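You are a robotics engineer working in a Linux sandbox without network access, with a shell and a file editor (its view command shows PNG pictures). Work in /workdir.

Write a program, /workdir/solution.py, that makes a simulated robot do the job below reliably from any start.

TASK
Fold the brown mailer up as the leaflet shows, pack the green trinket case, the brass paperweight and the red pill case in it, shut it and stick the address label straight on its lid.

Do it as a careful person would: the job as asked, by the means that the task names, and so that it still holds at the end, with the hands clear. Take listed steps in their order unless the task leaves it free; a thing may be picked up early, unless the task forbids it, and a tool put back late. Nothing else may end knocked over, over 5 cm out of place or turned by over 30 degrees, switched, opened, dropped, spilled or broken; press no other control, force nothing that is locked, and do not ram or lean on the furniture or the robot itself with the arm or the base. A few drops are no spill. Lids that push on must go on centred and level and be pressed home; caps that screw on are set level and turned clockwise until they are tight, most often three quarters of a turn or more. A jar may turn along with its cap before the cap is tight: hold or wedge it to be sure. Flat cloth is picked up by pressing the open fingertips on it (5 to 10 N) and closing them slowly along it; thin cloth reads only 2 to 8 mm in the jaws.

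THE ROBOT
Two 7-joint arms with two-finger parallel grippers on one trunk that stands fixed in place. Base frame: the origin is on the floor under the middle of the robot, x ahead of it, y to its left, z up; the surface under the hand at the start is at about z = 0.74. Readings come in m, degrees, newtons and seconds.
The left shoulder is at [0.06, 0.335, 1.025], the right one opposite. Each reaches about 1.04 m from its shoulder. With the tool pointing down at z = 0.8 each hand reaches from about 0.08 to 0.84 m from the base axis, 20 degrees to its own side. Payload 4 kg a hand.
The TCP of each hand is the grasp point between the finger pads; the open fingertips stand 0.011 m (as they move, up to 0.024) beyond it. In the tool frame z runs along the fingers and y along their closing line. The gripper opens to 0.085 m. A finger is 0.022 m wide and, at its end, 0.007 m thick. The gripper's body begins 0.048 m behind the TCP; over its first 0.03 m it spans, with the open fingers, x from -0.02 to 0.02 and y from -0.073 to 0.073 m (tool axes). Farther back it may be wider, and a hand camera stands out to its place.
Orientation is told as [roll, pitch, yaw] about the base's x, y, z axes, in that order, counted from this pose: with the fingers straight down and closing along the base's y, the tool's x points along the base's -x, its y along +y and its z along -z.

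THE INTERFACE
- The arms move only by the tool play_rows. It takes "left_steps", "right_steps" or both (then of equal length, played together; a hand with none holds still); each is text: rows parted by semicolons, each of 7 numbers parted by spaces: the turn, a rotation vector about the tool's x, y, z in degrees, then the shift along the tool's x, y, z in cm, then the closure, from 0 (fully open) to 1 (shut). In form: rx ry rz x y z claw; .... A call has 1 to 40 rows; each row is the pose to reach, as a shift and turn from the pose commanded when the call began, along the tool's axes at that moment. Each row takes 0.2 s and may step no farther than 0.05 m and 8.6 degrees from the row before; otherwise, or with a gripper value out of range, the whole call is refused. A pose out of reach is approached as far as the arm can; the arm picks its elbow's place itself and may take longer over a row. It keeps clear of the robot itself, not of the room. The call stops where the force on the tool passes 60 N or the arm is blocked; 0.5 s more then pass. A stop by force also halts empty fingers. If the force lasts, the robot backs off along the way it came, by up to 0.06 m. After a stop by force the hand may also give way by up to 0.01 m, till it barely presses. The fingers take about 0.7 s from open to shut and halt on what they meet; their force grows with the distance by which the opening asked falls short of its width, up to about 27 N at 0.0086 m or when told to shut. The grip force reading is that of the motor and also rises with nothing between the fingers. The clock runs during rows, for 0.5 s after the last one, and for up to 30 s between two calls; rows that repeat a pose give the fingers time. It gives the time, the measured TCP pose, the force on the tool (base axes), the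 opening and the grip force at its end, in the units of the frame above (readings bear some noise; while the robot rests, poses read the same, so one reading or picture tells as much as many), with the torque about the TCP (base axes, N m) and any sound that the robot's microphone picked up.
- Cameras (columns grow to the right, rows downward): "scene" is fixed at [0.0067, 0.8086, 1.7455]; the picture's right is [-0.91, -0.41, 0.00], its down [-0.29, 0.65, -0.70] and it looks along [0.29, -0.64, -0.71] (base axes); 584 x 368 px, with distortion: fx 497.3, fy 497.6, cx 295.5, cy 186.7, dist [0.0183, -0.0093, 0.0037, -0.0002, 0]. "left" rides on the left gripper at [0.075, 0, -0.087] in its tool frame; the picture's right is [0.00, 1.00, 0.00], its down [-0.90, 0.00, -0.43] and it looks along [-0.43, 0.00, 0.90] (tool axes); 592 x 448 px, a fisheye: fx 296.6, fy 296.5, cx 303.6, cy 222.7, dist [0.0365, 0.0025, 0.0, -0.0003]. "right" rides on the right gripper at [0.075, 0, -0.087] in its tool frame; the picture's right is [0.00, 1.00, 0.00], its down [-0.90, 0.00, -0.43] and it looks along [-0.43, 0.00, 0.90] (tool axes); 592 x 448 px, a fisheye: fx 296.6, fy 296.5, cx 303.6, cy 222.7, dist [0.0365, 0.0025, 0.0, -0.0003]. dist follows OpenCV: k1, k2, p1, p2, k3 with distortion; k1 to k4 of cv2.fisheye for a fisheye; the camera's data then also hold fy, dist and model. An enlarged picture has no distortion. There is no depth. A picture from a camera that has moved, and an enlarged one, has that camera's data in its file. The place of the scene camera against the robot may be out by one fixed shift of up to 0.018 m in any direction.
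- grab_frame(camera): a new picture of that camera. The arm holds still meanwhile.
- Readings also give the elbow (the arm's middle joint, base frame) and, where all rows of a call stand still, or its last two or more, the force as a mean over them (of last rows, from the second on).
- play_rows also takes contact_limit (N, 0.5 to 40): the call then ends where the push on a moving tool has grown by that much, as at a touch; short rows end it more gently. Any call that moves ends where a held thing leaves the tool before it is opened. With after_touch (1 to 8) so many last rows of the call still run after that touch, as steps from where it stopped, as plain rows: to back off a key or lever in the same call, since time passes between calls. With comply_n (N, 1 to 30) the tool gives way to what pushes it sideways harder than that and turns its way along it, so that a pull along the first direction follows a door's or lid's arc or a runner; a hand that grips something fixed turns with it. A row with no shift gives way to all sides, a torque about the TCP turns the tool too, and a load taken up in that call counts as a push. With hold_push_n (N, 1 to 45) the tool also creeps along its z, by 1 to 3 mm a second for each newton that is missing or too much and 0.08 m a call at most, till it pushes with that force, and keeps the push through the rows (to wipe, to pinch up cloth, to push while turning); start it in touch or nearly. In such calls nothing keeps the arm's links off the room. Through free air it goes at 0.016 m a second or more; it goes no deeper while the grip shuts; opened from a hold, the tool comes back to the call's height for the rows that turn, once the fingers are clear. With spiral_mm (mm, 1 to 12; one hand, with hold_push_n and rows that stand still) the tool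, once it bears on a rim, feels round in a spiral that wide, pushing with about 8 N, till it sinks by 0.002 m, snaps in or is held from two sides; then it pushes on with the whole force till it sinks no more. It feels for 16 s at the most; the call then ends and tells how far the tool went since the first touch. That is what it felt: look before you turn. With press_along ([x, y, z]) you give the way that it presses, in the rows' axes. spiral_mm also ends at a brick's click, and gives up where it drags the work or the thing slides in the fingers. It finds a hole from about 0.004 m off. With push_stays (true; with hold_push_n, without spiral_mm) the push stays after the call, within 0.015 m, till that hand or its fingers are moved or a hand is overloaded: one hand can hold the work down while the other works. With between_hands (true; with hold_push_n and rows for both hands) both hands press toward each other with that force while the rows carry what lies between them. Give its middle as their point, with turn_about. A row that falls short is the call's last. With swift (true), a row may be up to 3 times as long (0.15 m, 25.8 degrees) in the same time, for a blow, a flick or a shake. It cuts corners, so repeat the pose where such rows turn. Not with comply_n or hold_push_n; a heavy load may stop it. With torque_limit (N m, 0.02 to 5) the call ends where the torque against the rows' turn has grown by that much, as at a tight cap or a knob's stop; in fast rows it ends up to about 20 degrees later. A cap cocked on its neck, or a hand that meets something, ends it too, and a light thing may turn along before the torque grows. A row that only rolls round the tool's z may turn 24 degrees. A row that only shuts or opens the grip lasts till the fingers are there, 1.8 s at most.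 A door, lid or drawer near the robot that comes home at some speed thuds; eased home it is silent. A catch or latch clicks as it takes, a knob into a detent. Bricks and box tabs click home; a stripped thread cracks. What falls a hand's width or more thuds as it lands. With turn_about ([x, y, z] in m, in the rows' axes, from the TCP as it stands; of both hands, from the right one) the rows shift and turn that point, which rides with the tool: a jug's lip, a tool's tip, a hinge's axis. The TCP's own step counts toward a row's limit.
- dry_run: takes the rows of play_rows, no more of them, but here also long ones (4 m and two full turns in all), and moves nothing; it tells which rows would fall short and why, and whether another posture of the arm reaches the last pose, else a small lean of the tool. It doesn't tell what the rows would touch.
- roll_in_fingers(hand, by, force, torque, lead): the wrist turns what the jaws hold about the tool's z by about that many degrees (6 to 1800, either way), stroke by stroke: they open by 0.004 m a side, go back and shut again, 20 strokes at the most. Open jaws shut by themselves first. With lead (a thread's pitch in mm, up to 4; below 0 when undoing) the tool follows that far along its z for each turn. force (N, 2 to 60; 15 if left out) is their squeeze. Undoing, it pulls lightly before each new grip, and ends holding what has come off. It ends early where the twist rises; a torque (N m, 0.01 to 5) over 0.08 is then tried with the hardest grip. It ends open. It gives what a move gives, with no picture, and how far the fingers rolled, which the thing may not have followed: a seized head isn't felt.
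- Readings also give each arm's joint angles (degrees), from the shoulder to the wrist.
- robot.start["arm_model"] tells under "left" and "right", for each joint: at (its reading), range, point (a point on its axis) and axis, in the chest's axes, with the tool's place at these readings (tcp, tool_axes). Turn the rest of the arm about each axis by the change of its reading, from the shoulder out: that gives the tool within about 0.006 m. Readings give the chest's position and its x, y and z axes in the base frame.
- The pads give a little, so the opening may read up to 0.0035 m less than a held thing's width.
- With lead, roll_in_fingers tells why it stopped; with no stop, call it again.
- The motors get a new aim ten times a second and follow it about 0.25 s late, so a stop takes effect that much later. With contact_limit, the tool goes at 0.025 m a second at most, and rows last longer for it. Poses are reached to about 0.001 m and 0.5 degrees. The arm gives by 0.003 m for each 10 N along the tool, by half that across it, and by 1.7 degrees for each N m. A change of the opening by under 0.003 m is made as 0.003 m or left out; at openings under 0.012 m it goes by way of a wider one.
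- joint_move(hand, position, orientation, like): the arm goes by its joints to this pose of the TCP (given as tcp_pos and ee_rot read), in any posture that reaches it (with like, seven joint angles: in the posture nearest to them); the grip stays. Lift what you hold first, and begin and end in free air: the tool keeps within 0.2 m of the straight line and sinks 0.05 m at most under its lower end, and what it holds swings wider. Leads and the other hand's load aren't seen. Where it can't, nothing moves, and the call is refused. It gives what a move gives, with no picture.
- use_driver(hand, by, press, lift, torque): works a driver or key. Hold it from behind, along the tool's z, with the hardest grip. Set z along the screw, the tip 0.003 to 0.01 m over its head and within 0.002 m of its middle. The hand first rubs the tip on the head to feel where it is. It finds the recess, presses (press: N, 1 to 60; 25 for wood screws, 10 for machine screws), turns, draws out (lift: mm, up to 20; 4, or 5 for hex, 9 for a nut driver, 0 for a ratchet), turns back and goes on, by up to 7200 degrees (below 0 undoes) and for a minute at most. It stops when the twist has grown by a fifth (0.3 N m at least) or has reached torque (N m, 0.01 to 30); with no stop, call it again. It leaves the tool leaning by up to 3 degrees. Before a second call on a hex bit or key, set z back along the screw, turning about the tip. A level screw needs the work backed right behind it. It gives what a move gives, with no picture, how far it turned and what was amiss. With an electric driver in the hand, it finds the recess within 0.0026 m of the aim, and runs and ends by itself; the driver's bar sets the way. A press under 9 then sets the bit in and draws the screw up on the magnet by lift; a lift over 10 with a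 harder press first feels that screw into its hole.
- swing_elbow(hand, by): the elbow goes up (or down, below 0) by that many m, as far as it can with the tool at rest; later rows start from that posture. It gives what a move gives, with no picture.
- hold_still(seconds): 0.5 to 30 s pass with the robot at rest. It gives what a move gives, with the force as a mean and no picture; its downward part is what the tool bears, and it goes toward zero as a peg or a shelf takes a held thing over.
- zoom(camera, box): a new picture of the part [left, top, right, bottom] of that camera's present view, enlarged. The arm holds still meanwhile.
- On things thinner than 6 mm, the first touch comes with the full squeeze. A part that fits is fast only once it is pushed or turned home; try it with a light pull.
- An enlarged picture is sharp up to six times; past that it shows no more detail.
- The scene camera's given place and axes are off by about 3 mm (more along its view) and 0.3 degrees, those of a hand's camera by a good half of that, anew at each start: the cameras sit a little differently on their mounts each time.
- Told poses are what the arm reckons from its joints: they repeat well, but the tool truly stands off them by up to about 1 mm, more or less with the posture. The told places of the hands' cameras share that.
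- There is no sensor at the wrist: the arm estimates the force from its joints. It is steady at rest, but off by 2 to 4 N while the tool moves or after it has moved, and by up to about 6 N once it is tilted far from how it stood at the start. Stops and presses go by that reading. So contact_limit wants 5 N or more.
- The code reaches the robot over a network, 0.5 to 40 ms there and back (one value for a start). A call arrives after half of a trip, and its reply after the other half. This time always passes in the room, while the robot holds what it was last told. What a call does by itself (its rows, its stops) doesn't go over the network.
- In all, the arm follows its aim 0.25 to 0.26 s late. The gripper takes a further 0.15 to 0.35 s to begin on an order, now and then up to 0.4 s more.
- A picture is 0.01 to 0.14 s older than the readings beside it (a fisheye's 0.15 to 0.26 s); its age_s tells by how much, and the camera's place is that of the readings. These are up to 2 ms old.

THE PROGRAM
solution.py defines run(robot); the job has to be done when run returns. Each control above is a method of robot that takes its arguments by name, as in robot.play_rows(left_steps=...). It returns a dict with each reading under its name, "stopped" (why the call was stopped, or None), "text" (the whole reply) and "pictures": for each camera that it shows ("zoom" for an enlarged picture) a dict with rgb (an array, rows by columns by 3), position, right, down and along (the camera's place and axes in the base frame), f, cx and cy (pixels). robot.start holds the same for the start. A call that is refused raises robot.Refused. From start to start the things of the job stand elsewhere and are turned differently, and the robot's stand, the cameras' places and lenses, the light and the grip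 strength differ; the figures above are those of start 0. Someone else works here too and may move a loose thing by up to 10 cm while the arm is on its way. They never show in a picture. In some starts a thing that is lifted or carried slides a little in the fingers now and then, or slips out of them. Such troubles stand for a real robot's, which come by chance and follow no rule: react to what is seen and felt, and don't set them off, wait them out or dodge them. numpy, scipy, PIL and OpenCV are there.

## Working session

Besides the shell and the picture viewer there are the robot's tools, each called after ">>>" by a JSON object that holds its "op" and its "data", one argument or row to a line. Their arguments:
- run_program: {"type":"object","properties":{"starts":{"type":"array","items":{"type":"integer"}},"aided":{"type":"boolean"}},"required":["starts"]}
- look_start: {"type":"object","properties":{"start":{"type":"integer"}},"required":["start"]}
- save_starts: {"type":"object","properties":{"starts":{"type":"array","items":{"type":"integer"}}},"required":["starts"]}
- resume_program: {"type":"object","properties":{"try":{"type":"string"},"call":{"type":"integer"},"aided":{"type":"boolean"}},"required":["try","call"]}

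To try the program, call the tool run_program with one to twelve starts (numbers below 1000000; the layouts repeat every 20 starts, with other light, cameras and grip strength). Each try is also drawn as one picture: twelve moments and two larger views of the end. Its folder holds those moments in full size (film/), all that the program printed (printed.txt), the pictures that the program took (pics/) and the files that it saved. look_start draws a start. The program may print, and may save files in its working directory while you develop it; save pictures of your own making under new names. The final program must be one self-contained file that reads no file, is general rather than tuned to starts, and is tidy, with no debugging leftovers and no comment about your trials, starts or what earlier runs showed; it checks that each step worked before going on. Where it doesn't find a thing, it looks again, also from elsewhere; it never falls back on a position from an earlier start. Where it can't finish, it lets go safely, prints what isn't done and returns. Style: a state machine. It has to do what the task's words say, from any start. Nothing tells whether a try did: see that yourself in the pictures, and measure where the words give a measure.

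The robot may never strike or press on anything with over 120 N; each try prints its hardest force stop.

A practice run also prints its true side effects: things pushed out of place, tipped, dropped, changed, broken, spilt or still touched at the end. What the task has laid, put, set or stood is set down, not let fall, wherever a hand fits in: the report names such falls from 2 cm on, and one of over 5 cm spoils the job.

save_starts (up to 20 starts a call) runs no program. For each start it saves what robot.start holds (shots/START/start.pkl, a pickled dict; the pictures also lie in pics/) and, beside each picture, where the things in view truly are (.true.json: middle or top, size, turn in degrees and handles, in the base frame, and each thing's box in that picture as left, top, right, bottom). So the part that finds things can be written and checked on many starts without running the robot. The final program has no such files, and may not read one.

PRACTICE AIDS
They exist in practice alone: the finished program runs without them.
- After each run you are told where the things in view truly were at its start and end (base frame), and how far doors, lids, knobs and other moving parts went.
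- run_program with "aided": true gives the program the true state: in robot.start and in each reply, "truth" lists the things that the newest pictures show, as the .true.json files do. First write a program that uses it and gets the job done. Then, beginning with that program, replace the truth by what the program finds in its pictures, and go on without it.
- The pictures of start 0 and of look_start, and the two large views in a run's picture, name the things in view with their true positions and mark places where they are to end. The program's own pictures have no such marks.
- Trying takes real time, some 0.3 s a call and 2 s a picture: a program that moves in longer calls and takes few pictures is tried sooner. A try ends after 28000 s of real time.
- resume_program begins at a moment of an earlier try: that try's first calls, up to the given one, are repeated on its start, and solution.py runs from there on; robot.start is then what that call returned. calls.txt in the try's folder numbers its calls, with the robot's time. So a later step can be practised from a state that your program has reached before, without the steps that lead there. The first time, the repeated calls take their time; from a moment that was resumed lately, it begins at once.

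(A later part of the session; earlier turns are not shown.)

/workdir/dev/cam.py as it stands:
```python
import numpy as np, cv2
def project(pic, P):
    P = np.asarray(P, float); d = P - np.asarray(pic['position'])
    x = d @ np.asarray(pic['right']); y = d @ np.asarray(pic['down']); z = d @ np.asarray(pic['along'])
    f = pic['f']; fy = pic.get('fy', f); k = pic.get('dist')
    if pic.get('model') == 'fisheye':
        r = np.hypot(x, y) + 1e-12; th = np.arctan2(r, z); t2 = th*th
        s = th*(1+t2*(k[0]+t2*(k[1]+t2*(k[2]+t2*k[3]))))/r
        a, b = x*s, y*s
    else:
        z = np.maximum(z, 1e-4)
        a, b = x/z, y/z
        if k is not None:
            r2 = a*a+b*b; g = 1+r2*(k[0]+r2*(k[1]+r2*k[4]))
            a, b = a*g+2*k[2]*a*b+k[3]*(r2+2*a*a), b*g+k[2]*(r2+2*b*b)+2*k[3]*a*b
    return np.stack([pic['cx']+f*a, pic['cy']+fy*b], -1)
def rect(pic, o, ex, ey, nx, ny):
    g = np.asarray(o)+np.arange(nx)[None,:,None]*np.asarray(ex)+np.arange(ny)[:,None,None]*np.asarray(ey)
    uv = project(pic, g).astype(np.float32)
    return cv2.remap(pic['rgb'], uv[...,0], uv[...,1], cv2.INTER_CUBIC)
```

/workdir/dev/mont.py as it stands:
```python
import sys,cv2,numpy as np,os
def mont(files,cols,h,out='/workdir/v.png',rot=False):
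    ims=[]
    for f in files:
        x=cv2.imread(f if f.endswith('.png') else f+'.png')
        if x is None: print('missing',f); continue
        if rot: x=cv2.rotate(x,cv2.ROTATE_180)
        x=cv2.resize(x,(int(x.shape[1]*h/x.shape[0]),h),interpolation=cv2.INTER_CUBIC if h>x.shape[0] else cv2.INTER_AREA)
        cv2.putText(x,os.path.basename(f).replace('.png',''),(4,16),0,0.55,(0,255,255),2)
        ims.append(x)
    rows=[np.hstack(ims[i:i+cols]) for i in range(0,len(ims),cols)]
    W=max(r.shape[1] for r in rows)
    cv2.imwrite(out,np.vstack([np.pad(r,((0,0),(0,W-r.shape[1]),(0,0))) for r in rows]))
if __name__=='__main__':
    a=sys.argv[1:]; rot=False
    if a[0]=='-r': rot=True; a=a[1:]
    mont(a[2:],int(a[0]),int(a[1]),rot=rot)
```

View /workdir/v.png

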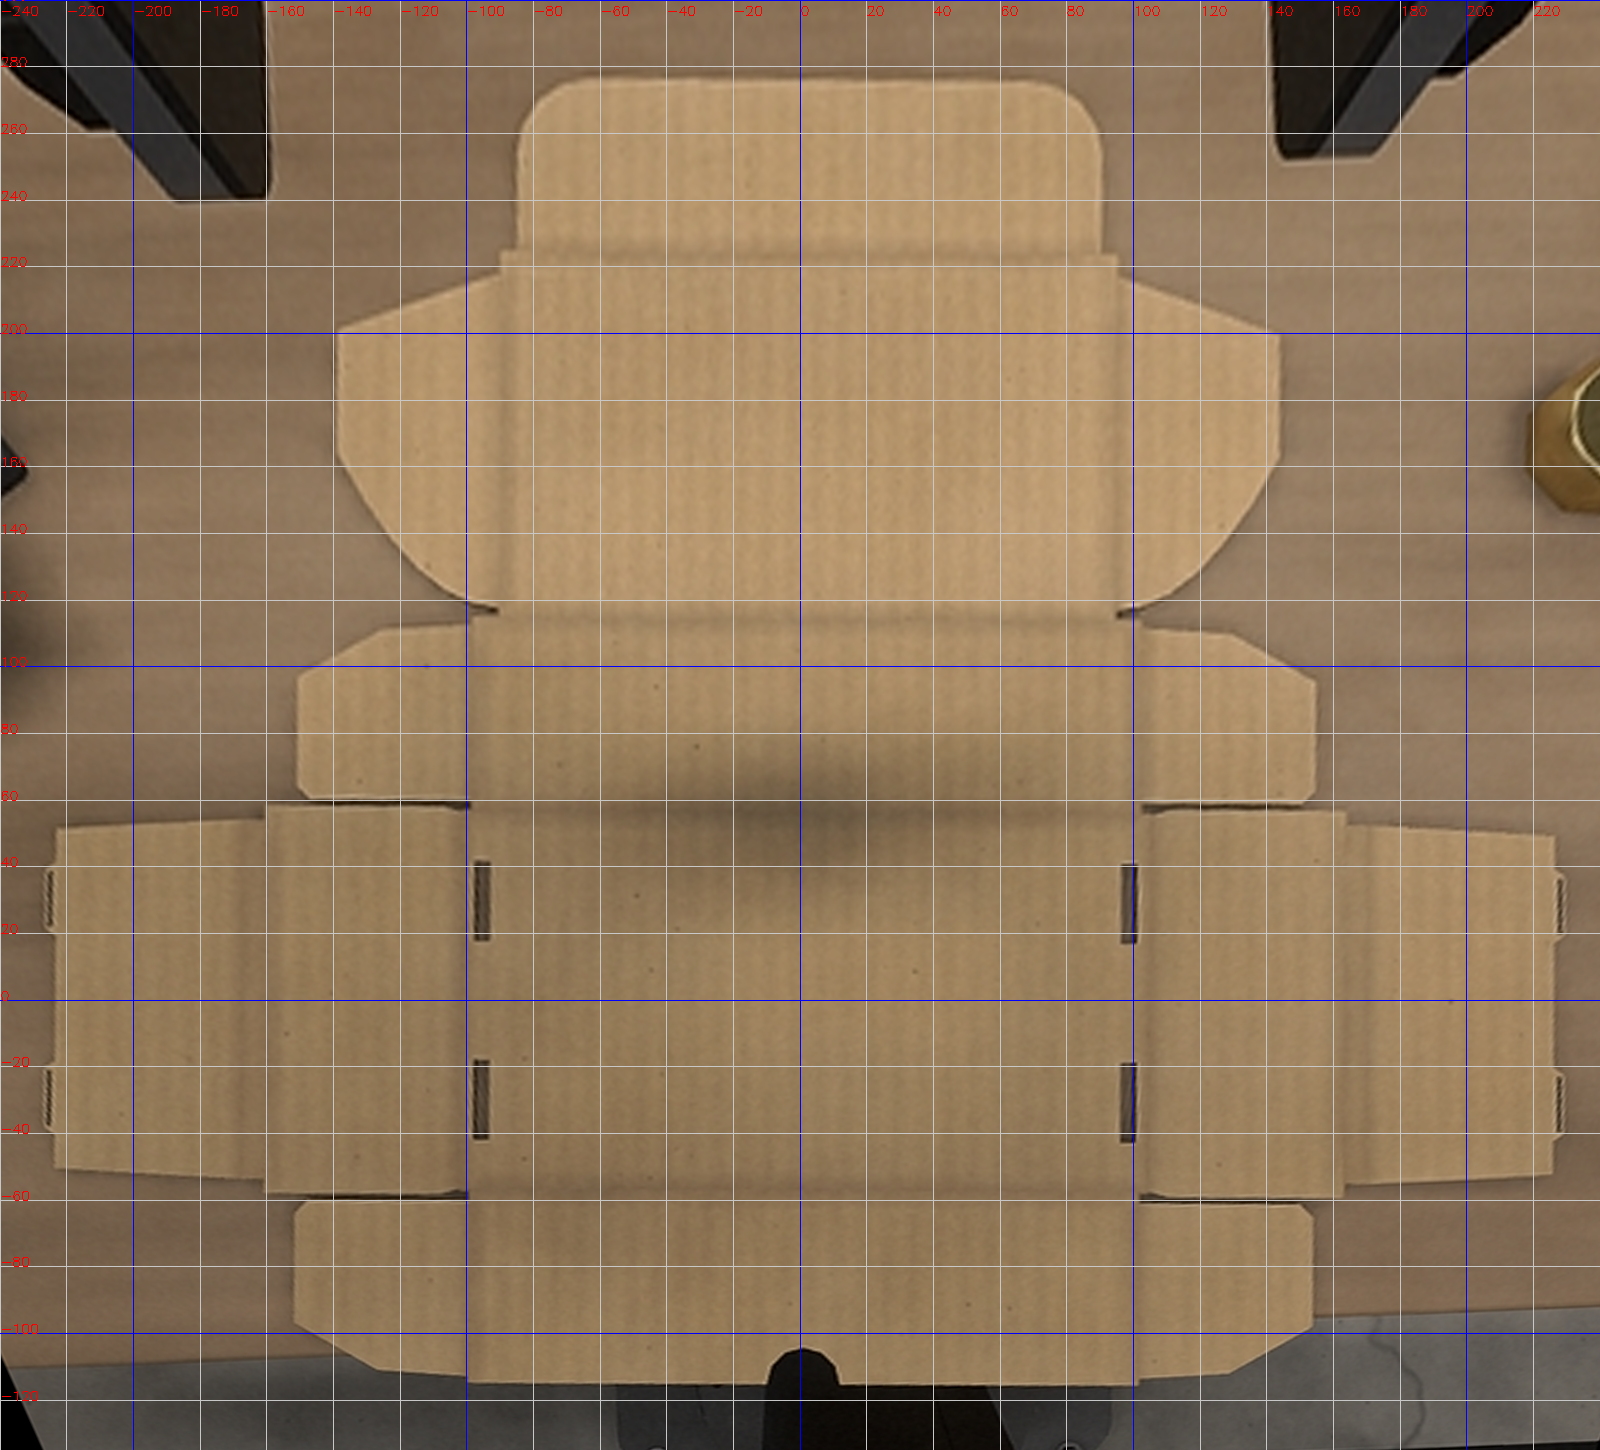

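```bash
cd /workdir; pip list 2>/dev/null | head -40
cat > dev/motion.py <<'EOF'
import math
import cv2
import numpy as np
from scipy.spatial.transform import Rotation

HANDS = ("left", "right")
FULL_OPEN = 85.0
TOOL_DOWN = np.diag([-1.0, 1.0, -1.0])
X, Y, Z = np.eye(3)


def vec(*values):
    return np.array(values, float)


def unit(v):
    v = np.asarray(v, float)
    return v / np.linalg.norm(v)


def turn(axis, degrees):
    return Rotation.from_rotvec(unit(axis) * math.radians(degrees)).as_matrix()


def rotvec(matrix):
    return Rotation.from_matrix(matrix).as_rotvec(degrees=True)


def sin(degrees):
    return math.sin(math.radians(degrees))


def cos(degrees):
    return math.cos(math.radians(degrees))


def wrap(degrees, period=360.0):
    return (degrees + period / 2) % period - period / 2


def aim(fingers, camera_side):
    z = unit(fingers)
    x = unit(np.asarray(camera_side, float) - np.dot(camera_side, z) * z)
    return np.column_stack([x, np.cross(z, x), z])


def finger_reach(opening):
    return math.sqrt(57.5 ** 2 - (opening / 2 - 5.5) ** 2) - 33.2


class Pose:
    """A hand: the point between its fingertips (mm), its axes and its opening (mm)."""

    def __init__(self, tip, axes, opening=0.0):
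        self.tip, self.axes, self.opening = np.array(tip, float), np.array(axes, float), float(opening)

    @property
    def tcp(self):
        return self.tip - self.axes[:, 2] * finger_reach(max(self.opening, 0.0))

    def moved(self, shift):
        return Pose(self.tip + shift, self.axes, self.opening)

    def opened(self, opening):
        return Pose(self.tip, self.axes, opening)

    def back(self, distance):
        return self.moved(-distance * self.axes[:, 2])

    def turned(self, point, axis, degrees):
        r = turn(axis, degrees)
        return Pose(point + r @ (self.tip - point), r @ self.axes, self.opening)

    def toward(self, other, share):
        r = Rotation.from_rotvec(rotvec(other.axes @ self.axes.T) * share, degrees=True).as_matrix()
        return Pose(self.tip + share * (other.tip - self.tip), r @ self.axes,
                    self.opening + share * (other.opening - self.opening))


class Frame:
    def __init__(self, origin, yaw):
        self.origin, self.yaw, self.axes = np.array(origin, float), float(yaw), turn(Z, yaw)

    def point(self, *p):
        return self.origin + self.axes @ np.ravel(p)

    def local(self, point):
        return (np.asarray(point) - self.origin) @ self.axes

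    def pose(self, pose):
        return Pose(self.point(pose.tip), self.axes @ pose.axes, pose.opening)

    def local_pose(self, pose):
        return Pose(self.local(pose.tip), self.axes.T @ pose.axes, pose.opening)


class Arms:
    def __init__(self, robot):
        self.robot = robot
        self.reading = robot.start
        self.command = {hand: self.measured(hand) for hand in HANDS}

    def measured(self, hand, opening=None):
        r = self.reading
        axes = Rotation.from_euler("xyz", r[hand + "_ee_rot"], degrees=True).as_matrix() @ TOOL_DOWN
        if opening is None:
            opening = min(self.width(hand), FULL_OPEN)
        return Pose(np.array(r[hand + "_tcp_pos"]) * 1000 + axes[:, 2] * finger_reach(opening), axes, opening)

    def width(self, hand):
        return self.reading[hand + "_gripper_width"] * 1000

    def force(self, hand):
        return np.array(self.reading[hand + "_force"], float)

    def resync(self, hand):
        self.command[hand] = self.measured(hand, self.command[hand].opening)

    def jump(self, hand, pose, like=None):
        pose = pose.opened(self.command[hand].opening)
        angles = Rotation.from_matrix(pose.axes @ TOOL_DOWN).as_euler("xyz", degrees=True)
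        extra = {} if like is None else {"like": [float(a) for a in like]}
        self.reading = self.robot.joint_move(hand=hand, position=(pose.tcp / 1000).tolist(),
                                             orientation=angles.tolist(), **extra)
        self.command[hand] = pose

    @staticmethod
    def text(start, rows):
        out = []
        for row in rows:
            shift = (row.tcp - start.tcp) @ start.axes / 10
            claw = min(1.0, max(0.0, 1 - row.opening / FULL_OPEN))
            out.append(" ".join("%.4f" % v for v in (*rotvec(start.axes.T @ row.axes), *shift, claw)))
        return "; ".join(out)

    def rows(self, paths, speed, spin):
        count = max(len(p) for p in paths.values())
        paths = {h: [self.command[h]] + list(p) + [p[-1]] * (count - len(p)) for h, p in paths.items()}
        rows = {h: [] for h in paths}
        for i in range(count):
            steps = 1
            for p in paths.values():
                a, b = p[i], p[i + 1]
                steps = max(steps, np.linalg.norm(b.tip - a.tip) / (0.2 * speed),
                            np.linalg.norm(b.tcp - a.tcp) / 42,
                            np.linalg.norm(rotvec(b.axes @ a.axes.T)) / (0.2 * spin),
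                            abs(b.opening - a.opening) / 25)
            steps = math.ceil(steps - 1e-6)
            for h, p in paths.items():
                rows[h] += [p[i].toward(p[i + 1], (k + 1) / steps) for k in range(steps)]
        return rows

    def go(self, paths, speed=150.0, spin=40.0, **options):
        paths = {h: p if isinstance(p, list) else [p] for h, p in paths.items()}
        rows = self.rows(paths, speed, spin)
        total = len(next(iter(rows.values())))
        for first in range(0, total, 40):
            steps = {h + "_steps": self.text(self.command[h], r[first:first + 40]) for h, r in rows.items()}
            self.reading = self.robot.play_rows(**steps, **options)
            for h, r in rows.items():
                self.command[h] = r[first:first + 40][-1]
            if self.reading["stopped"]:
                for h in rows:
                    self.resync(h)
                return self.reading["stopped"]
        return None
EOF
cat > dev/dbg.py <<'EOF'

import pickle
np.set_printoptions(precision=1, suppress=True, linewidth=200)
SHORT = {'front wall':'FW','back wall':'BW','lid':'LID','tuck flap':'TF','left front ear':'lfe','right front ear':'rfe','left back ear':'lbe','right back ear':'rbe',
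 'left outer wall':'lO','right outer wall':'rO','left wall top':'lT','right wall top':'rT','left inner wall':'lI','right inner wall':'rI','left lid wing':'lW','right lid wing':'rW'}
def snap(robot, name, cams=('scene',), save=True):
    T = {}
    for c in cams:
        r = robot.grab_frame(camera=c)
        if save: cv2.imwrite('%s_%s.png' % (name, c[0]), r['pictures'][c]['rgb'][:, :, ::-1])
        for t in r.get('truth') or []: T[t['name']] = t
    return T
def angles(T):
    s = ' '.join('%s=%.0f' % (v, T['brown mailer '+k]['now']) for k, v in SHORT.items() if 'brown mailer '+k in T)
    if 'brown mailer' in T:
        m = T['brown mailer']; s += ' | %s y%s t%s' % (m['centre'], m['yaw'], m['tilt'])
    return s
def true_frame(robot):
    T = {t['name']: t for t in robot.start['truth']}
    T.update(snap(robot, 'x', ('scene','left','right'), False))
    c = np.array(T['brown mailer']['centre'])*1000; yaw = T['brown mailer']['yaw']
    return Frame([c[0], c[1], 740], yaw)
def status(arms, F, tag, T=None):
    s = '%-10s t=%.0f' % (tag, arms.reading['clock'])
    for h in HANDS:
        m = arms.measured(h, arms.command[h].opening)
        s += ' %s %s err%s F%s w%.1f' % (h[0].upper(), F.local(m.tip), (m.tip-arms.command[h].tip) @ F.axes, arms.force(h) @ F.axes, arms.width(h))
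    known = ('clock','left_','right_','chest','left joints','right joints')
    extra = [l for l in arms.reading['text'].split('\n') if not l.startswith(known)]
    print(s, extra or '')
    if T: print('      ', angles(T))
EOF
cat > dev/e1.py <<'EOF'

def run(robot):
    A = Arms(robot); F = true_frame(robot); P = lambda *a: F.pose(Pose(*a))
    def st(tag, pic=True): status(A, F, tag, snap(robot, tag, ('scene','right'), pic))
    hold = aim(vec(sin(25),0,-cos(25)), -Y)
    A.go({'left': P((-20,0,120), hold, 0), 'right': P((240,0,120), aim(-Z,-Y), 0)})
    st('a')
    A.go({'left': P((-20,0,18), hold, 0), 'right': P((240,0,12), aim(-Z,-Y), 0)})
    st('b', False)
    A.go({'right': P((240,0,-3), aim(-Z,-Y), 0)}, speed=8, contact_limit=6); st('rt', False)
    z0 = F.local(A.measured('right').tip)[2]
    A.go({'left': P((-20,0,0), hold, 0)}, speed=8, contact_limit=6); st('lt', False)
    A.go({'left': A.command['left'].moved(-3*Z)}, speed=8); st('lt2', False)
    A.go({'right': P((240,0,z0+1.5), aim(-Z,-Y), 0)}, speed=8); st('r1', False)
    for u in (235,234,233,232,231,230):
        A.go({'right': P((u,0,z0+1.5), aim(-Z,-Y), 0)}, speed=8); st('u%d'%u, False)
    for u,z in ((230,4),(229.5,8),(229,12),(226,16),(222,20),(215,22),(200,25),(180,30),(160,35),(140,40),(120,40),(111,40),(100,40),(130,40),(180,40)):
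        A.go({'right': P((u,0,z0+z), aim(-Z,-Y), 0)}, speed=20); st('u%dz%d'%(u,z))
    A.reading = robot.hold_still(seconds=10); st('end')
EOF
cat dev/motion.py dev/dbg.py dev/e1.py > solution.py
```

```text
(no output)
```

>>> {"op": "run_program", "data": {
  "starts": [15],
  "aided": true
}}

```text
start 15: the program ran to its end; ended at 48 s after 87 calls; force stops 0; side effects: order box is still touched; picture: runs/004_start15/film.png
truly, at the start (base frame, m): brown mailer middle [0.482, 0.016, 0.741], turned -90.0 degrees; green trinket case middle [0.529, -0.37, 0.748], turned -72.0 degrees; brown mailer inside top [0.486, 0.016, 0.743], turned -90.0 degrees; brass paperweight middle [0.67, -0.165, 0.748], turned -21.0 degrees; red pill case middle [0.392, -0.294, 0.749], turned -93.0 degrees; address label middle [0.564, 0.278, 0.815], turned -63.0 degrees; brown mailer right inner wall middle [0.481, -0.18, 0.741], turned to 0.0 degrees (shut 90.0, open 0.0); brown mailer left back ear middle [0.566, 0.141, 0.741], turned to 0.0 degrees (shut 90.0, open 0.0); brown mailer right wall top middle [0.481, -0.149, 0.741], turned to 0.0 degrees (shut 90.0, open 0.0); brown mailer left outer wall middle [0.482, 0.149, 0.741], turned to -0.0 degrees (shut 90.0, open 0.0); brown mailer left wall top middle [0.482, 0.181, 0.741], turned to 0.0 degrees (shut 90.0, open 0.0); brown mailer back wall middle [0.567, 0.016, 0.741], turned to -0.0 degrees (shut 90.0, open 0.0); brown mailer right outer wall middle [0.481, -0.116, 0.741], turned to -0.0 degrees (shut 90.0, open 0.0); brown mailer left inner wall middle [0.483, 0.213, 0.741], turned to 0.0 degrees (shut 90.0, open 0.0); brown mailer left lid wing middle [0.652, 0.129, 0.741], turned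 to 0.0 degrees (shut 90.0, open 0.0); brown mailer right back ear middle [0.565, -0.109, 0.741], turned to 0.0 degrees (shut 90.0, open 0.0)
truly, at the end (base frame, m): brown mailer middle [0.482, 0.016, 0.741], turned -90.0 degrees; green trinket case middle [0.529, -0.37, 0.748], turned -72.0 degrees; brown mailer inside top [0.486, 0.016, 0.743], turned -90.0 degrees; brass paperweight middle [0.67, -0.165, 0.748], turned -21.0 degrees; red pill case middle [0.392, -0.294, 0.749], turned -93.0 degrees; address label middle [0.564, 0.278, 0.815], turned -63.0 degrees; brown mailer right wall top middle [0.481, -0.149, 0.741], turned to -0.0 degrees (shut 90.0, open 0.0); brown mailer right inner wall middle [0.481, -0.181, 0.741], turned to -0.0 degrees (shut 90.0, open 0.0); brown mailer right outer wall middle [0.481, -0.116, 0.741], turned to 0.0 degrees (shut 90.0, open 0.0); brown mailer back wall middle [0.567, 0.016, 0.741], turned to 0.0 degrees (shut 90.0, open 0.0); brown mailer front wall middle [0.396, 0.017, 0.741], turned to 0.0 degrees (shut 90.0, open 0.0); brown mailer left outer wall middle [0.482, 0.149, 0.741], turned to 0.0 degrees (shut 90.0, open 0.0); brown mailer right back ear middle [0.565, -0.109, 0.742], turned to 0.0 degrees (shut 90.0, open 0.0); brown mailer right front ear middle [0.397, -0.108, 0.742], turned to 0.0 degrees (shut 90.0, open 0.0); brown mailer left back ear middle [0.566, 0.14, 0.741], turned to 0.0 degrees (shut 90.0, open 0.0); brown mailer left front ear middle [0.398, 0.141, 0.742], turned to 0.0 degrees (shut 90.0, open 0.0)
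truly, parts that move: brown mailer right inner wall turns from 90 (shut) to 0 (open) degrees: 0 at the start, 0 to 0 on the way, -0 at the end; brown mailer left back ear turns from 90 (shut) to 0 (open) degrees: 0 at the start, 0 to 0 on the way, 0 at the end; brown mailer right wall top turns from 90 (shut) to 0 (open) degrees: 0 at the start, 0 to 0 on the way, -0 at the end; brown mailer left outer wall turns from 90 (shut) to 0 (open) degrees: -0 at the start, -0 to -0 on the way, 0 at the end; brown mailer left wall top turns from 90 (shut) to 0 (open) degrees: 0 at the start, 0 to 0 on the way, -0 at the end; brown mailer back wall turns from 90 (shut) to 0 (open) degrees: -0 at the start, -0 to -0 on the way, 0 at the end; brown mailer right outer wall turns from 90 (shut) to 0 (open) degrees: -0 at the start, -0 to -0 on the way, 0 at the end; brown mailer left inner wall turns from 90 (shut) to 0 (open) degrees: 0 at the start, 0 to 0 on the way, 0 at the end
   FW=0 BW=0 lfe=0 rfe=0 lbe=0 rbe=0 lO=0 rO=0 rT=-0 rI=-0 | [0.482, 0.016, 0.741] y-90.0 t0
u200z25    t=23 L [-20.1  -0.1   3.8] err[0.1 0.  2.5] F[-0.6 -0.3  7.3] w0.0 R [200.3  -0.3  25.1] err[ 0.3 -0.3  0.3] F[-0.8 -0.6  0.8] w0.0 
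       FW=0 BW=0 lfe=0 rfe=0 lbe=0 rbe=0 lO=0 rO=0 rT=-0 rI=-0 | [0.482, 0.016, 0.741] y-90.0 t0
u180z30    t=25 L [-20.1   0.    3.8] err[0.1 0.1 2.5] F[-0.7 -0.4  7.4] w0.0 R [180.5  -0.2  29.3] err[ 0.5 -0.2 -0.5] F[-0.5  0.1  0.6] w0.0 
       FW=0 BW=0 lfe=0 rfe=0 lbe=0 rbe=0 lO=0 rO=0 rT=-0 rI=-0 | [0.482, 0.016, 0.741] y-90.0 t0
u160z35    t=27 L [-20.1   0.    3.8] err[0.1 0.1 2.5] F[-0.6 -0.2  7.3] w0.0 R [159.7   0.4  34.7] err[-0.3  0.4 -0.1] F[-1.8  1.9  1.2] w0.0 
       FW=0 BW=0 lfe=0 rfe=0 lbe=0 rbe=0 lO=0 rO=0 rT=-0 rI=-0 | [0.482, 0.016, 0.741] y-90.0 t0
u140z40    t=28 L [-20.1   0.    3.8] err[0.1 0.1 2.5] F[-0.6 -0.3  7.3] w0.0 R [139.4  -0.3  40. ] err[-0.6 -0.3  0.2] F[-1.7  1.  -0.1] w0.0 
       FW=0 BW=0 lfe=0 rfe=0 lbe=0 rbe=0 lO=0 rO=0 rT=-0 rI=-0 | [0.482, 0.016, 0.741] y-90.0 t0
u120z40    t=30 L [-20.1   0.    3.8] err[0.1 0.1 2.5] F[-0.6 -0.3  7.3] w0.0 R [119.6  -0.1  39.8] err[-0.4 -0.1  0. ] F[-1.2  0.8  1.2] w0.0 
       FW=0 BW=0 lfe=0 rfe=0 lbe=0 rbe=0 lO=0 rO=0 rT=-0 rI=-0 | [0.482, 0.016, 0.741] y-90.0 t0
u111z40    t=31 L [-20.1   0.    3.8] err[0.1 0.1 2.5] F[-0.7 -0.3  7.3] w0.0 R [111.4  -0.5  40. ] err[ 0.4 -0.5  0.2] F[-1.2 -0.5 -0.4] w0.0 
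       FW=0 BW=0 lfe=0 rfe=0 lbe=0 rbe=0 lO=0 rO=0 rT=-0 rI=-0 | [0.482, 0.016, 0.741] y-90.0 t0
u100z40    t=32 L [-20.1   0.    3.8] err[0.1 0.1 2.5] F[-0.6 -0.2  7.3] w0.0 R [99.9 -0.7 39.7] err[-0.1 -0.7 -0.1] F[-0.9 -0.5 -1.2] w0.0 
       FW=0 BW=0 lfe=0 rfe=0 lbe=0 rbe=0 lO=0 rO=0 rT=-0 rI=-0 | [0.482, 0.016, 0.741] y-90.0 t0
u130z40    t=35 L [-20.1   0.    3.8] err[0.1 0.1 2.5] F[-0.9 -0.5  7.6] w0.0 R [130.6  -0.2  40.2] err[ 0.6 -0.2  0.4] F[-3.3  1.7  0.5] w0.0 
       FW=0 BW=0 lfe=0 rfe=0 lbe=0 rbe=0 lO=0 rO=0 rT=-0 rI=-0 | [0.482, 0.016, 0.741] y-90.0 t0
u180z40    t=38 L [-20.    0.1   3.8] err[0.2 0.2 2.5] F[-0.9 -0.5  7.7] w0.0 R [180.6  -0.2  39.9] err[ 0.6 -0.2  0.1] F[-3.1  0.9  1. ] w0.0 
       FW=0 BW=0 lfe=0 rfe=0 lbe=0 rbe=0 lO=0 rO=0 rT=-0 rI=-0 | [0.482, 0.016, 0.741] y-90.0 t0
end        t=48 L [-20.    0.1   3.8] err[0.2 0.2 2.5] F[-0.8 -0.2  7.5] w0.0 R [180.4  -0.3  39.7] err[ 0.4 -0.3 -0.1] F[-3.1  1.   0.8] w0.0 
       FW=0 BW=0 lfe=0 rfe=0 lbe=0 rbe=0 lO=0 rO=0 rT=-0 rI=-0 | [0.482, 0.016, 0.741] y-90.0 t0
```

```bash
cd /workdir; cat runs/004*/printed.txt
```

```text
a          t=2 L [-20.2  -0.3 120.3] err[-0.2 -0.3  0.3] F[-0.1  0.2  0. ] w0.0 R [239.8  -0.3 119.9] err[-0.2 -0.3 -0.1] F[-1.9  1.8  1.2] w0.0 
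       FW=0 BW=-0 lfe=-0 lbe=0 rbe=0 lO=-0 rO=-0 lT=0 rT=0 rI=0 | [0.482, 0.016, 0.741] y-90.0 t0
b          t=4 L [-19.8   0.1  17.6] err[ 0.2  0.1 -0.4] F[-0.  -0.6  0.8] w0.0 R [239.7  -0.4  11.9] err[-0.3 -0.4 -0.1] F[-1.3 -0.5  0.3] w0.0 
       FW=0 BW=-0 lfe=-0 lbe=0 rbe=0 lO=-0 rO=-0 lT=0 rT=0 rI=0 | [0.482, 0.016, 0.741] y-90.0 t0
rt         t=6 L [-19.9   0.1  17.7] err[ 0.1  0.1 -0.3] F[-0.1 -0.5  0.8] w0.0 R [240.3  -0.2  -0.2] err[0. 0. 0.] F[-1.   1.3  2.4] w0.0 ["stopped in row 10 (right hand): the force on the tool changed by as much as was asked; the commanded pose now lies on the row's line, as far along as the tool got"]
       FW=0 BW=-0 lfe=-0 lbe=0 rbe=0 lO=-0 rO=-0 lT=0 rT=0 rI=0 | [0.482, 0.016, 0.741] y-90.0 t0
lt         t=10 L [-20.2  -0.1   4.3] err[0. 0. 0.] F[-0.2  0.5  2.6] w0.0 R [240.3  -0.3  -0.2] err[-0.  -0.1  0. ] F[-1.1  1.3  1.9] w0.0 ["stopped in row 12 (left hand): the force on the tool changed by as much as was asked; the commanded pose now lies on the row's line, as far along as the tool got"]
       FW=0 BW=0 lfe=0 lbe=0 rbe=0 lO=0 rO=0 lT=-0 rT=-0 rI=-0 | [0.482, 0.016, 0.741] y-90.0 t0
lt2        t=10 L [-20.2  -0.2   3.8] err[ 0.  -0.1  2.5] F[-0.8 -0.7  7.3] w0.0 R [240.3  -0.3  -0.1] err[-0.  -0.1  0.1] F[-1.1  1.3  2. ] w0.0 
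       FW=0 BW=0 lfe=0 lbe=0 rbe=0 lO=0 rO=0 lT=-0 rT=-0 rI=-0 | [0.482, 0.016, 0.741] y-90.0 t0
r1         t=11 L [-20.2  -0.2   3.8] err[ 0.  -0.1  2.5] F[-0.9 -0.5  7.4] w0.0 R [240.3  -0.4   1.2] err[ 0.3 -0.4 -0.1] F[-1.1  1.3  1.4] w0.0 
       FW=0 BW=0 lfe=0 lbe=0 rbe=0 lO=0 rO=0 lT=-0 rT=-0 rI=-0 | [0.482, 0.016, 0.741] y-90.0 t0
u235       t=12 L [-20.2  -0.1   3.8] err[0.  0.  2.5] F[-0.8 -0.5  7.5] w0.0 R [234.7   0.    1.5] err[-0.3  0.   0.2] F[-0.7  0.   2. ] w0.0 
       FW=0 BW=0 lfe=0 lbe=0 rbe=0 lO=0 rO=0 lT=-0 rT=-0 rI=-0 | [0.482, 0.016, 0.741] y-90.0 t0
u234       t=13 L [-20.2  -0.1   3.8] err[0.  0.  2.5] F[-0.8 -0.4  7.4] w0.0 R [233.9  -0.3   1.2] err[-0.1 -0.3 -0.1] F[ 0.3 -0.2  1.2] w0.0 
       FW=0 BW=0 lfe=0 lbe=0 rbe=0 lO=0 rO=0 lT=-0 rT=-0 rI=-0 | [0.482, 0.016, 0.741] y-90.0 t0
u233       t=14 L [-20.2  -0.1   3.8] err[0.  0.  2.5] F[-0.8 -0.5  7.4] w0.0 R [233.4   0.3   1.5] err[0.4 0.3 0.2] F[0.1 0.4 1.2] w0.0 
       FW=0 BW=0 lfe=0 lbe=0 rbe=0 lO=0 rO=0 lT=-0 rT=-0 rI=-0 | [0.482, 0.016, 0.741] y-90.0 t0
u232       t=15 L [-20.2  -0.1   3.8] err[0.  0.  2.5] F[-0.9 -0.4  7.4] w0.0 R [231.8  -0.1   1.5] err[-0.2 -0.1  0.2] F[-0.3  0.3  0.7] w0.0 
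       FW=0 BW=0 lfe=0 lbe=0 rbe=0 lO=0 rO=0 lT=-0 rT=-0 rI=-0 | [0.482, 0.016, 0.741] y-90.0 t0
u231       t=15 L [-20.2  -0.1   3.8] err[0.  0.  2.5] F[-0.7 -0.4  7.4] w0.0 R [230.3  -0.3   1.4] err[-0.7 -0.3  0.1] F[-0.8  0.7  0.5] w0.0 
       FW=0 BW=0 lfe=0 lbe=0 rbe=0 lO=0 rO=0 lT=-0 rT=-0 rI=-0 | [0.482, 0.016, 0.741] y-90.0 t0
u230       t=16 L [-20.2  -0.1   3.8] err[0.  0.  2.5] F[-0.8 -0.5  7.4] w0.0 R [230.4  -0.3   1.5] err[ 0.4 -0.3  0.2] F[-0.7  0.5  0.5] w0.0 
       FW=0 BW=0 lfe=0 lbe=0 rbe=0 lO=0 rO=0 lT=-0 rT=-0 rI=-0 | [0.482, 0.016, 0.741] y-90.0 t0
u230z4     t=17 L [-20.2  -0.1   3.8] err[0.  0.  2.5] F[-0.7 -0.4  7.5] w0.0 R [229.8   0.6   3.8] err[-0.2  0.6  0. ] F[-0.6  0.   1.1] w0.0 
       FW=0 BW=0 lfe=0 lbe=0 rbe=0 lO=0 rO=0 lT=-0 rT=-0 rI=-0 | [0.482, 0.016, 0.741] y-90.0 t0
u229z8     t=18 L [-20.2  -0.1   3.8] err[0.  0.  2.5] F[-0.7 -0.5  7.4] w0.0 R [229.7  -0.2   7.5] err[ 0.2 -0.2 -0.3] F[-2.   0.8  0.2] w0.0 
       FW=0 BW=0 lfe=0 lbe=0 rbe=0 lO=0 rO=0 lT=-0 rT=-0 rI=-0 | [0.482, 0.016, 0.741] y-90.0 t0
u229z12    t=19 L [-20.2  -0.1   3.8] err[0.  0.  2.5] F[-0.7 -0.4  7.4] w0.0 R [229.4   0.   11.6] err[ 0.4  0.  -0.2] F[-2.1  1.   0.8] w0.0 
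       FW=0 BW=0 lfe=0 lbe=0 rbe=0 lO=0 rO=0 lT=-0 rT=-0 rI=-0 | [0.482, 0.016, 0.741] y-90.0 t0
u226z16    t=20 L [-20.1  -0.1   3.8] err[0.1 0.  2.5] F[-0.7 -0.4  7.4] w0.0 R [225.7  -0.5  15.5] err[-0.3 -0.5 -0.3] F[-2.   1.7  0.6] w0.0 
       FW=0 BW=0 lfe=0 lbe=0 rbe=0 lO=0 rO=0 lT=-0 rT=-0 rI=-0 | [0.482, 0.016, 0.741] y-90.0 t0
u222z20    t=21 L [-20.1  -0.1   3.8] err[0.1 0.  2.5] F[-0.7 -0.4  7.4] w0.0 R [221.8  -0.5  19.8] err[-0.2 -0.5  0. ] F[-1.8  1.9  0.8] w0.0 
       FW=0 BW=0 lfe=0 rfe=0 lbe=0 rbe=0 lO=0 rO=0 rT=-0 rI=-0 | [0.482, 0.016, 0.741] y-90.0 t0
u215z22    t=22 L [-20.1  -0.1   3.8] err[0.1 0.  2.5] F[-0.7 -0.4  7.4] w0.0 R [214.6   0.1  21.7] err[-0.4  0.1 -0.1] F[-1.2  0.9  0.9] w0.0 
       FW=0 BW=0 lfe=0 rfe=0 lbe=0 rbe=0 lO=0 rO=0 rT=-0 rI=-0 | [0.482, 0.016, 0.741] y-90.0 t0
u200z25    t=23 L [-20.1  -0.1   3.8] err[0.1 0.  2.5] F[-0.6 -0.3  7.3] w0.0 R [200.3  -0.3  25.1] err[ 0.3 -0.3  0.3] F[-0.8 -0.6  0.8] w0.0 
       FW=0 BW=0 lfe=0 rfe=0 lbe=0 rbe=0 lO=0 rO=0 rT=-0 rI=-0 | [0.482, 0.016, 0.741] y-90.0 t0
u180z30    t=25 L [-20.1   0.    3.8] err[0.1 0.1 2.5] F[-0.7 -0.4  7.4] w0.0 R [180.5  -0.2  29.3] err[ 0.5 -0.2 -0.5] F[-0.5  0.1  0.6] w0.0 
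       FW=0 BW=0 lfe=0 rfe=0 lbe=0 rbe=0 lO=0 rO=0 rT=-0 rI=-0 | [0.482, 0.016, 0.741] y-90.0 t0
u160z35    t=27 L [-20.1   0.    3.8] err[0.1 0.1 2.5] F[-0.6 -0.2  7.3] w0.0 R [159.7   0.4  34.7] err[-0.3  0.4 -0.1] F[-1.8  1.9  1.2] w0.0 
       FW=0 BW=0 lfe=0 rfe=0 lbe=0 rbe=0 lO=0 rO=0 rT=-0 rI=-0 | [0.482, 0.016, 0.741] y-90.0 t0
u140z40    t=28 L [-20.1   0.    3.8] err[0.1 0.1 2.5] F[-0.6 -0.3  7.3] w0.0 R [139.4  -0.3  40. ] err[-0.6 -0.3  0.2] F[-1.7  1.  -0.1] w0.0 
       FW=0 BW=0 lfe=0 rfe=0 lbe=0 rbe=0 lO=0 rO=0 rT=-0 rI=-0 | [0.482, 0.016, 0.741] y-90.0 t0
u120z40    t=30 L [-20.1   0.    3.8] err[0.1 0.1 2.5] F[-0.6 -0.3  7.3] w0.0 R [119.6  -0.1  39.8] err[-0.4 -0.1  0. ] F[-1.2  0.8  1.2] w0.0 
       FW=0 BW=0 lfe=0 rfe=0 lbe=0 rbe=0 lO=0 rO=0 rT=-0 rI=-0 | [0.482, 0.016, 0.741] y-90.0 t0
u111z40    t=31 L [-20.1   0.    3.8] err[0.1 0.1 2.5] F[-0.7 -0.3  7.3] w0.0 R [111.4  -0.5  40. ] err[ 0.4 -0.5  0.2] F[-1.2 -0.5 -0.4] w0.0 
       FW=0 BW=0 lfe=0 rfe=0 lbe=0 rbe=0 lO=0 rO=0 rT=-0 rI=-0 | [0.482, 0.016, 0.741] y-90.0 t0
u100z40    t=32 L [-20.1   0.    3.8] err[0.1 0.1 2.5] F[-0.6 -0.2  7.3] w0.0 R [99.9 -0.7 39.7] err[-0.1 -0.7 -0.1] F[-0.9 -0.5 -1.2] w0.0 
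       FW=0 BW=0 lfe=0 rfe=0 lbe=0 rbe=0 lO=0 rO=0 rT=-0 rI=-0 | [0.482, 0.016, 0.741] y-90.0 t0
u130z40    t=35 L [-20.1   0.    3.8] err[0.1 0.1 2.5] F[-0.9 -0.5  7.6] w0.0 R [130.6  -0.2  40.2] err[ 0.6 -0.2  0.4] F[-3.3  1.7  0.5] w0.0 
       FW=0 BW=0 lfe=0 rfe=0 lbe=0 rbe=0 lO=0 rO=0 rT=-0 rI=-0 | [0.482, 0.016, 0.741] y-90.0 t0
u180z40    t=38 L [-20.    0.1   3.8] err[0.2 0.2 2.5] F[-0.9 -0.5  7.7] w0.0 R [180.6  -0.2  39.9] err[ 0.6 -0.2  0.1] F[-3.1  0.9  1. ] w0.0 
       FW=0 BW=0 lfe=0 rfe=0 lbe=0 rbe=0 lO=0 rO=0 rT=-0 rI=-0 | [0.482, 0.016, 0.741] y-90.0 t0
end        t=48 L [-20.    0.1   3.8] err[0.2 0.2 2.5] F[-0.8 -0.2  7.5] w0.0 R [180.4  -0.3  39.7] err[ 0.4 -0.3 -0.1] F[-3.1  1.   0.8] w0.0 
       FW=0 BW=0 lfe=0 rfe=0 lbe=0 rbe=0 lO=0 rO=0 rT=-0 rI=-0 | [0.482, 0.016, 0.741] y-90.0 t0
```

```bash
cd /workdir; python3 - <<'EOF'
s=open('dev/dbg.py').read()
s=s[:s.index('def status')]+'''def log(*a):
    with open('log.txt','a') as f: print(*a, file=f)
def status(arms, F, tag, T=None, hands=HANDS):
    s = '%-8s t=%.0f' % (tag, arms.reading['clock'])
    for h in hands:
        m = arms.measured(h, arms.command[h].opening)
        s += ' %s%s e%s F%s' % (h[0].upper(), F.local(m.tip), (m.tip-arms.command[h].tip) @ F.axes, arms.force(h) @ F.axes)
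        if arms.command[h].opening > 0 or arms.width(h) > 0.3: s += ' w%.1f' % arms.width(h)
    known = ('clock','left_','right_','chest','left joints','right joints')
    extra = [l[:90] for l in arms.reading['text'].split('\\n') if not l.startswith(known)]
    if T is None: T = {t['name']: t for t in arms.reading.get('truth') or []}
    import re
    s = re.sub(r'\\[ +', '[', re.sub(r' +', ' ', s))
    log(s, extra or '', angles(T))
'''
s=s.replace("if 'brown mailer '+k in T)","if 'brown mailer '+k in T and abs(T['brown mailer '+k]['now'])>0.5)").replace("s += ' | %s y%s t%s' % (m['centre'], m['yaw'], m['tilt'])","s += ' |%.0f,%.0f,%.0f y%.0f t%s' % (*[1000*c for c in m['centre']], m['yaw'], m['tilt'])")
open('dev/dbg.py','w').write(s)
EOF
cat > dev/e1.py <<'EOF'

def run(robot):
    A = Arms(robot); F = true_frame(robot); P = lambda *a: F.pose(Pose(*a))
    def st(tag, pic=False, hands=('right',)):
        if pic: snap(robot, tag, ('scene',))
        status(A, F, tag, None, hands)
    hold = aim(vec(sin(25),0,-cos(25)), -Y)
    dn = aim(-Z,-Y)
    A.go({'left': P((-20,0,120), hold, 0), 'right': P((240,0,120), dn, 0)})
    A.go({'left': P((-20,0,10), hold, 0), 'right': P((240,0,5), dn, 0)})
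    A.go({'left': P((-20,0,0), hold, 0), 'right': P((240,0,-0.8), dn, 0)}, speed=20); st('dn', True, HANDS)
    for u in (234,232,231,230,229):
        A.go({'right': P((u,0,-0.8), dn, 0)}, speed=10); st('u%d'%u)
    for u,z in ((229,2),(228.5,5),(228,10),(225,16),(222,20),(215,22),(200,22),(180,30),(160,35),(140,40),(120,40),(111,40),(150,40),(100,40),(150,40),(80,30),(150,30)):
        A.go({'right': P((u,0,z), dn, 0)}, speed=40); st('u%dz%d'%(u,z), u in (222,180,111,80))
    A.reading = robot.hold_still(seconds=10); st('wait', True)
    # front wall
    tl = aim(vec(0,sin(40),-cos(40)), Z)
    A.go({'right': [P((150,0,150), dn, 0), P((50,-140,60), tl, 0), P((50,-130,-15), tl, 0), P((50,-110,-12), tl, 0)]}); st('under', True)
    def arc(a, r=38, off=12): return P((50, -56.5-r*cos(a)-off*sin(a), r*sin(a)-off*cos(a)), tl, 0)
    A.go({'right': [P((50,-110,5), tl, 0), arc(30)]}, speed=40); st('f30')
    for a in (45,70,90,110,130,150):
        A.go({'right': [arc(a-15), arc(a)]}, speed=40); st('f%d'%a, a in (90,150))
        A.go({'right': arc(max(a-60,25))}, speed=60); st('rel')
    A.reading = robot.hold_still(seconds=10); st('wait', True)
EOF
cat dev/motion.py dev/dbg.py dev/e1.py > solution.py
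```

```text
(no output)
```

>>> {"op": "run_program", "data": {
  "starts": [15],
  "aided": true
}}

```text
start 15: the program ran to its end; ended at 76 s after 54 calls; force stops 1, the hardest at 67 N; side effects: order box is still touched; picture: runs/005_start15/film.png
truly, at the start (base frame, m): brown mailer middle [0.482, 0.016, 0.741], turned -90.0 degrees; green trinket case middle [0.529, -0.37, 0.748], turned -72.0 degrees; brown mailer inside top [0.486, 0.016, 0.743], turned -90.0 degrees; brass paperweight middle [0.67, -0.165, 0.748], turned -21.0 degrees; red pill case middle [0.392, -0.294, 0.749], turned -93.0 degrees; address label middle [0.564, 0.278, 0.815], turned -63.0 degrees; brown mailer right inner wall middle [0.481, -0.18, 0.741], turned to 0.0 degrees (shut 90.0, open 0.0); brown mailer left back ear middle [0.566, 0.141, 0.741], turned to 0.0 degrees (shut 90.0, open 0.0); brown mailer right wall top middle [0.481, -0.149, 0.741], turned to 0.0 degrees (shut 90.0, open 0.0); brown mailer left outer wall middle [0.482, 0.149, 0.741], turned to -0.0 degrees (shut 90.0, open 0.0); brown mailer left wall top middle [0.482, 0.181, 0.741], turned to 0.0 degrees (shut 90.0, open 0.0); brown mailer back wall middle [0.567, 0.016, 0.741], turned to -0.0 degrees (shut 90.0, open 0.0); brown mailer right outer wall middle [0.481, -0.116, 0.741], turned to -0.0 degrees (shut 90.0, open 0.0); brown mailer left inner wall middle [0.483, 0.213, 0.741], turned to 0.0 degrees (shut 90.0, open 0.0); brown mailer left lid wing middle [0.652, 0.129, 0.741], turned to 0.0 degrees (shut 90.0, open 0.0); brown mailer right back ear middle [0.565, -0.109, 0.741], turned to 0.0 degrees (shut 90.0, open 0.0)
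truly, at the end (base frame, m): brown mailer middle [0.492, 0.05, 0.741], turned -89.0 degrees; green trinket case middle [0.529, -0.37, 0.748], turned -72.0 degrees; brown mailer inside top [0.496, 0.05, 0.743], turned -89.0 degrees; brass paperweight middle [0.67, -0.165, 0.748], turned -21.0 degrees; red pill case middle [0.392, -0.294, 0.749], turned -93.0 degrees; address label middle [0.564, 0.278, 0.815], turned -63.0 degrees; brown mailer right front ear middle [0.409, -0.076, 0.742], turned to 0.0 degrees (shut 90.0, open 0.0); brown mailer front wall middle [0.406, 0.048, 0.741], turned to 0.0 degrees (shut 90.0, open 0.0); brown mailer back wall middle [0.577, 0.051, 0.742], turned to 0.0 degrees (shut 90.0, open 0.0); brown mailer right outer wall middle [0.494, -0.083, 0.742], turned to 0.5 degrees (shut 90.0, open 0.0); brown mailer right wall top middle [0.494, -0.115, 0.742], turned to -0.5 degrees (shut 90.0, open 0.0); brown mailer left outer wall middle [0.49, 0.182, 0.742], turned to 0.0 degrees (shut 90.0, open 0.0); brown mailer left front ear middle [0.406, 0.173, 0.742], turned to 0.0 degrees (shut 90.0, open 0.0); brown mailer right back ear middle [0.578, -0.074, 0.742], turned to 0.0 degrees (shut 90.0, open 0.0); brown mailer right inner wall middle [0.495, -0.147, 0.742], turned to -0.5 degrees (shut 90.0, open 0.0); brown mailer left back ear middle [0.574, 0.176, 0.742], turned to 0.0 degrees (shut 90.0, open 0.0)
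truly, parts that move: brown mailer right inner wall turns from 90 (shut) to 0 (open) degrees: 0 at the start, -0.8 to 11.2 on the way, -0.5 at the end; brown mailer left back ear turns from 90 (shut) to 0 (open) degrees: 0 at the start, 0 to 0 on the way, 0 at the end; brown mailer right wall top turns from 90 (shut) to 0 (open) degrees: 0 at the start, -0.8 to 11.1 on the way, -0.5 at the end; brown mailer left outer wall turns from 90 (shut) to 0 (open) degrees: -0 at the start, -0 to 0.2 on the way, 0 at the end; brown mailer left wall top turns from 90 (shut) to 0 (open) degrees: 0 at the start, 0 to 0 on the way, -0 at the end; brown mailer back wall turns from 90 (shut) to 0 (open) degrees: -0 at the start, -0 to -0 on the way, 0 at the end; brown mailer right outer wall turns from 90 (shut) to 0 (open) degrees: -0 at the start, -0 to 3.1 on the way, 0.5 at the end; brown mailer left inner wall turns from 90 (shut) to 0 (open) degrees: 0 at the start, 0 to 0 on the way, 0 at the end
```

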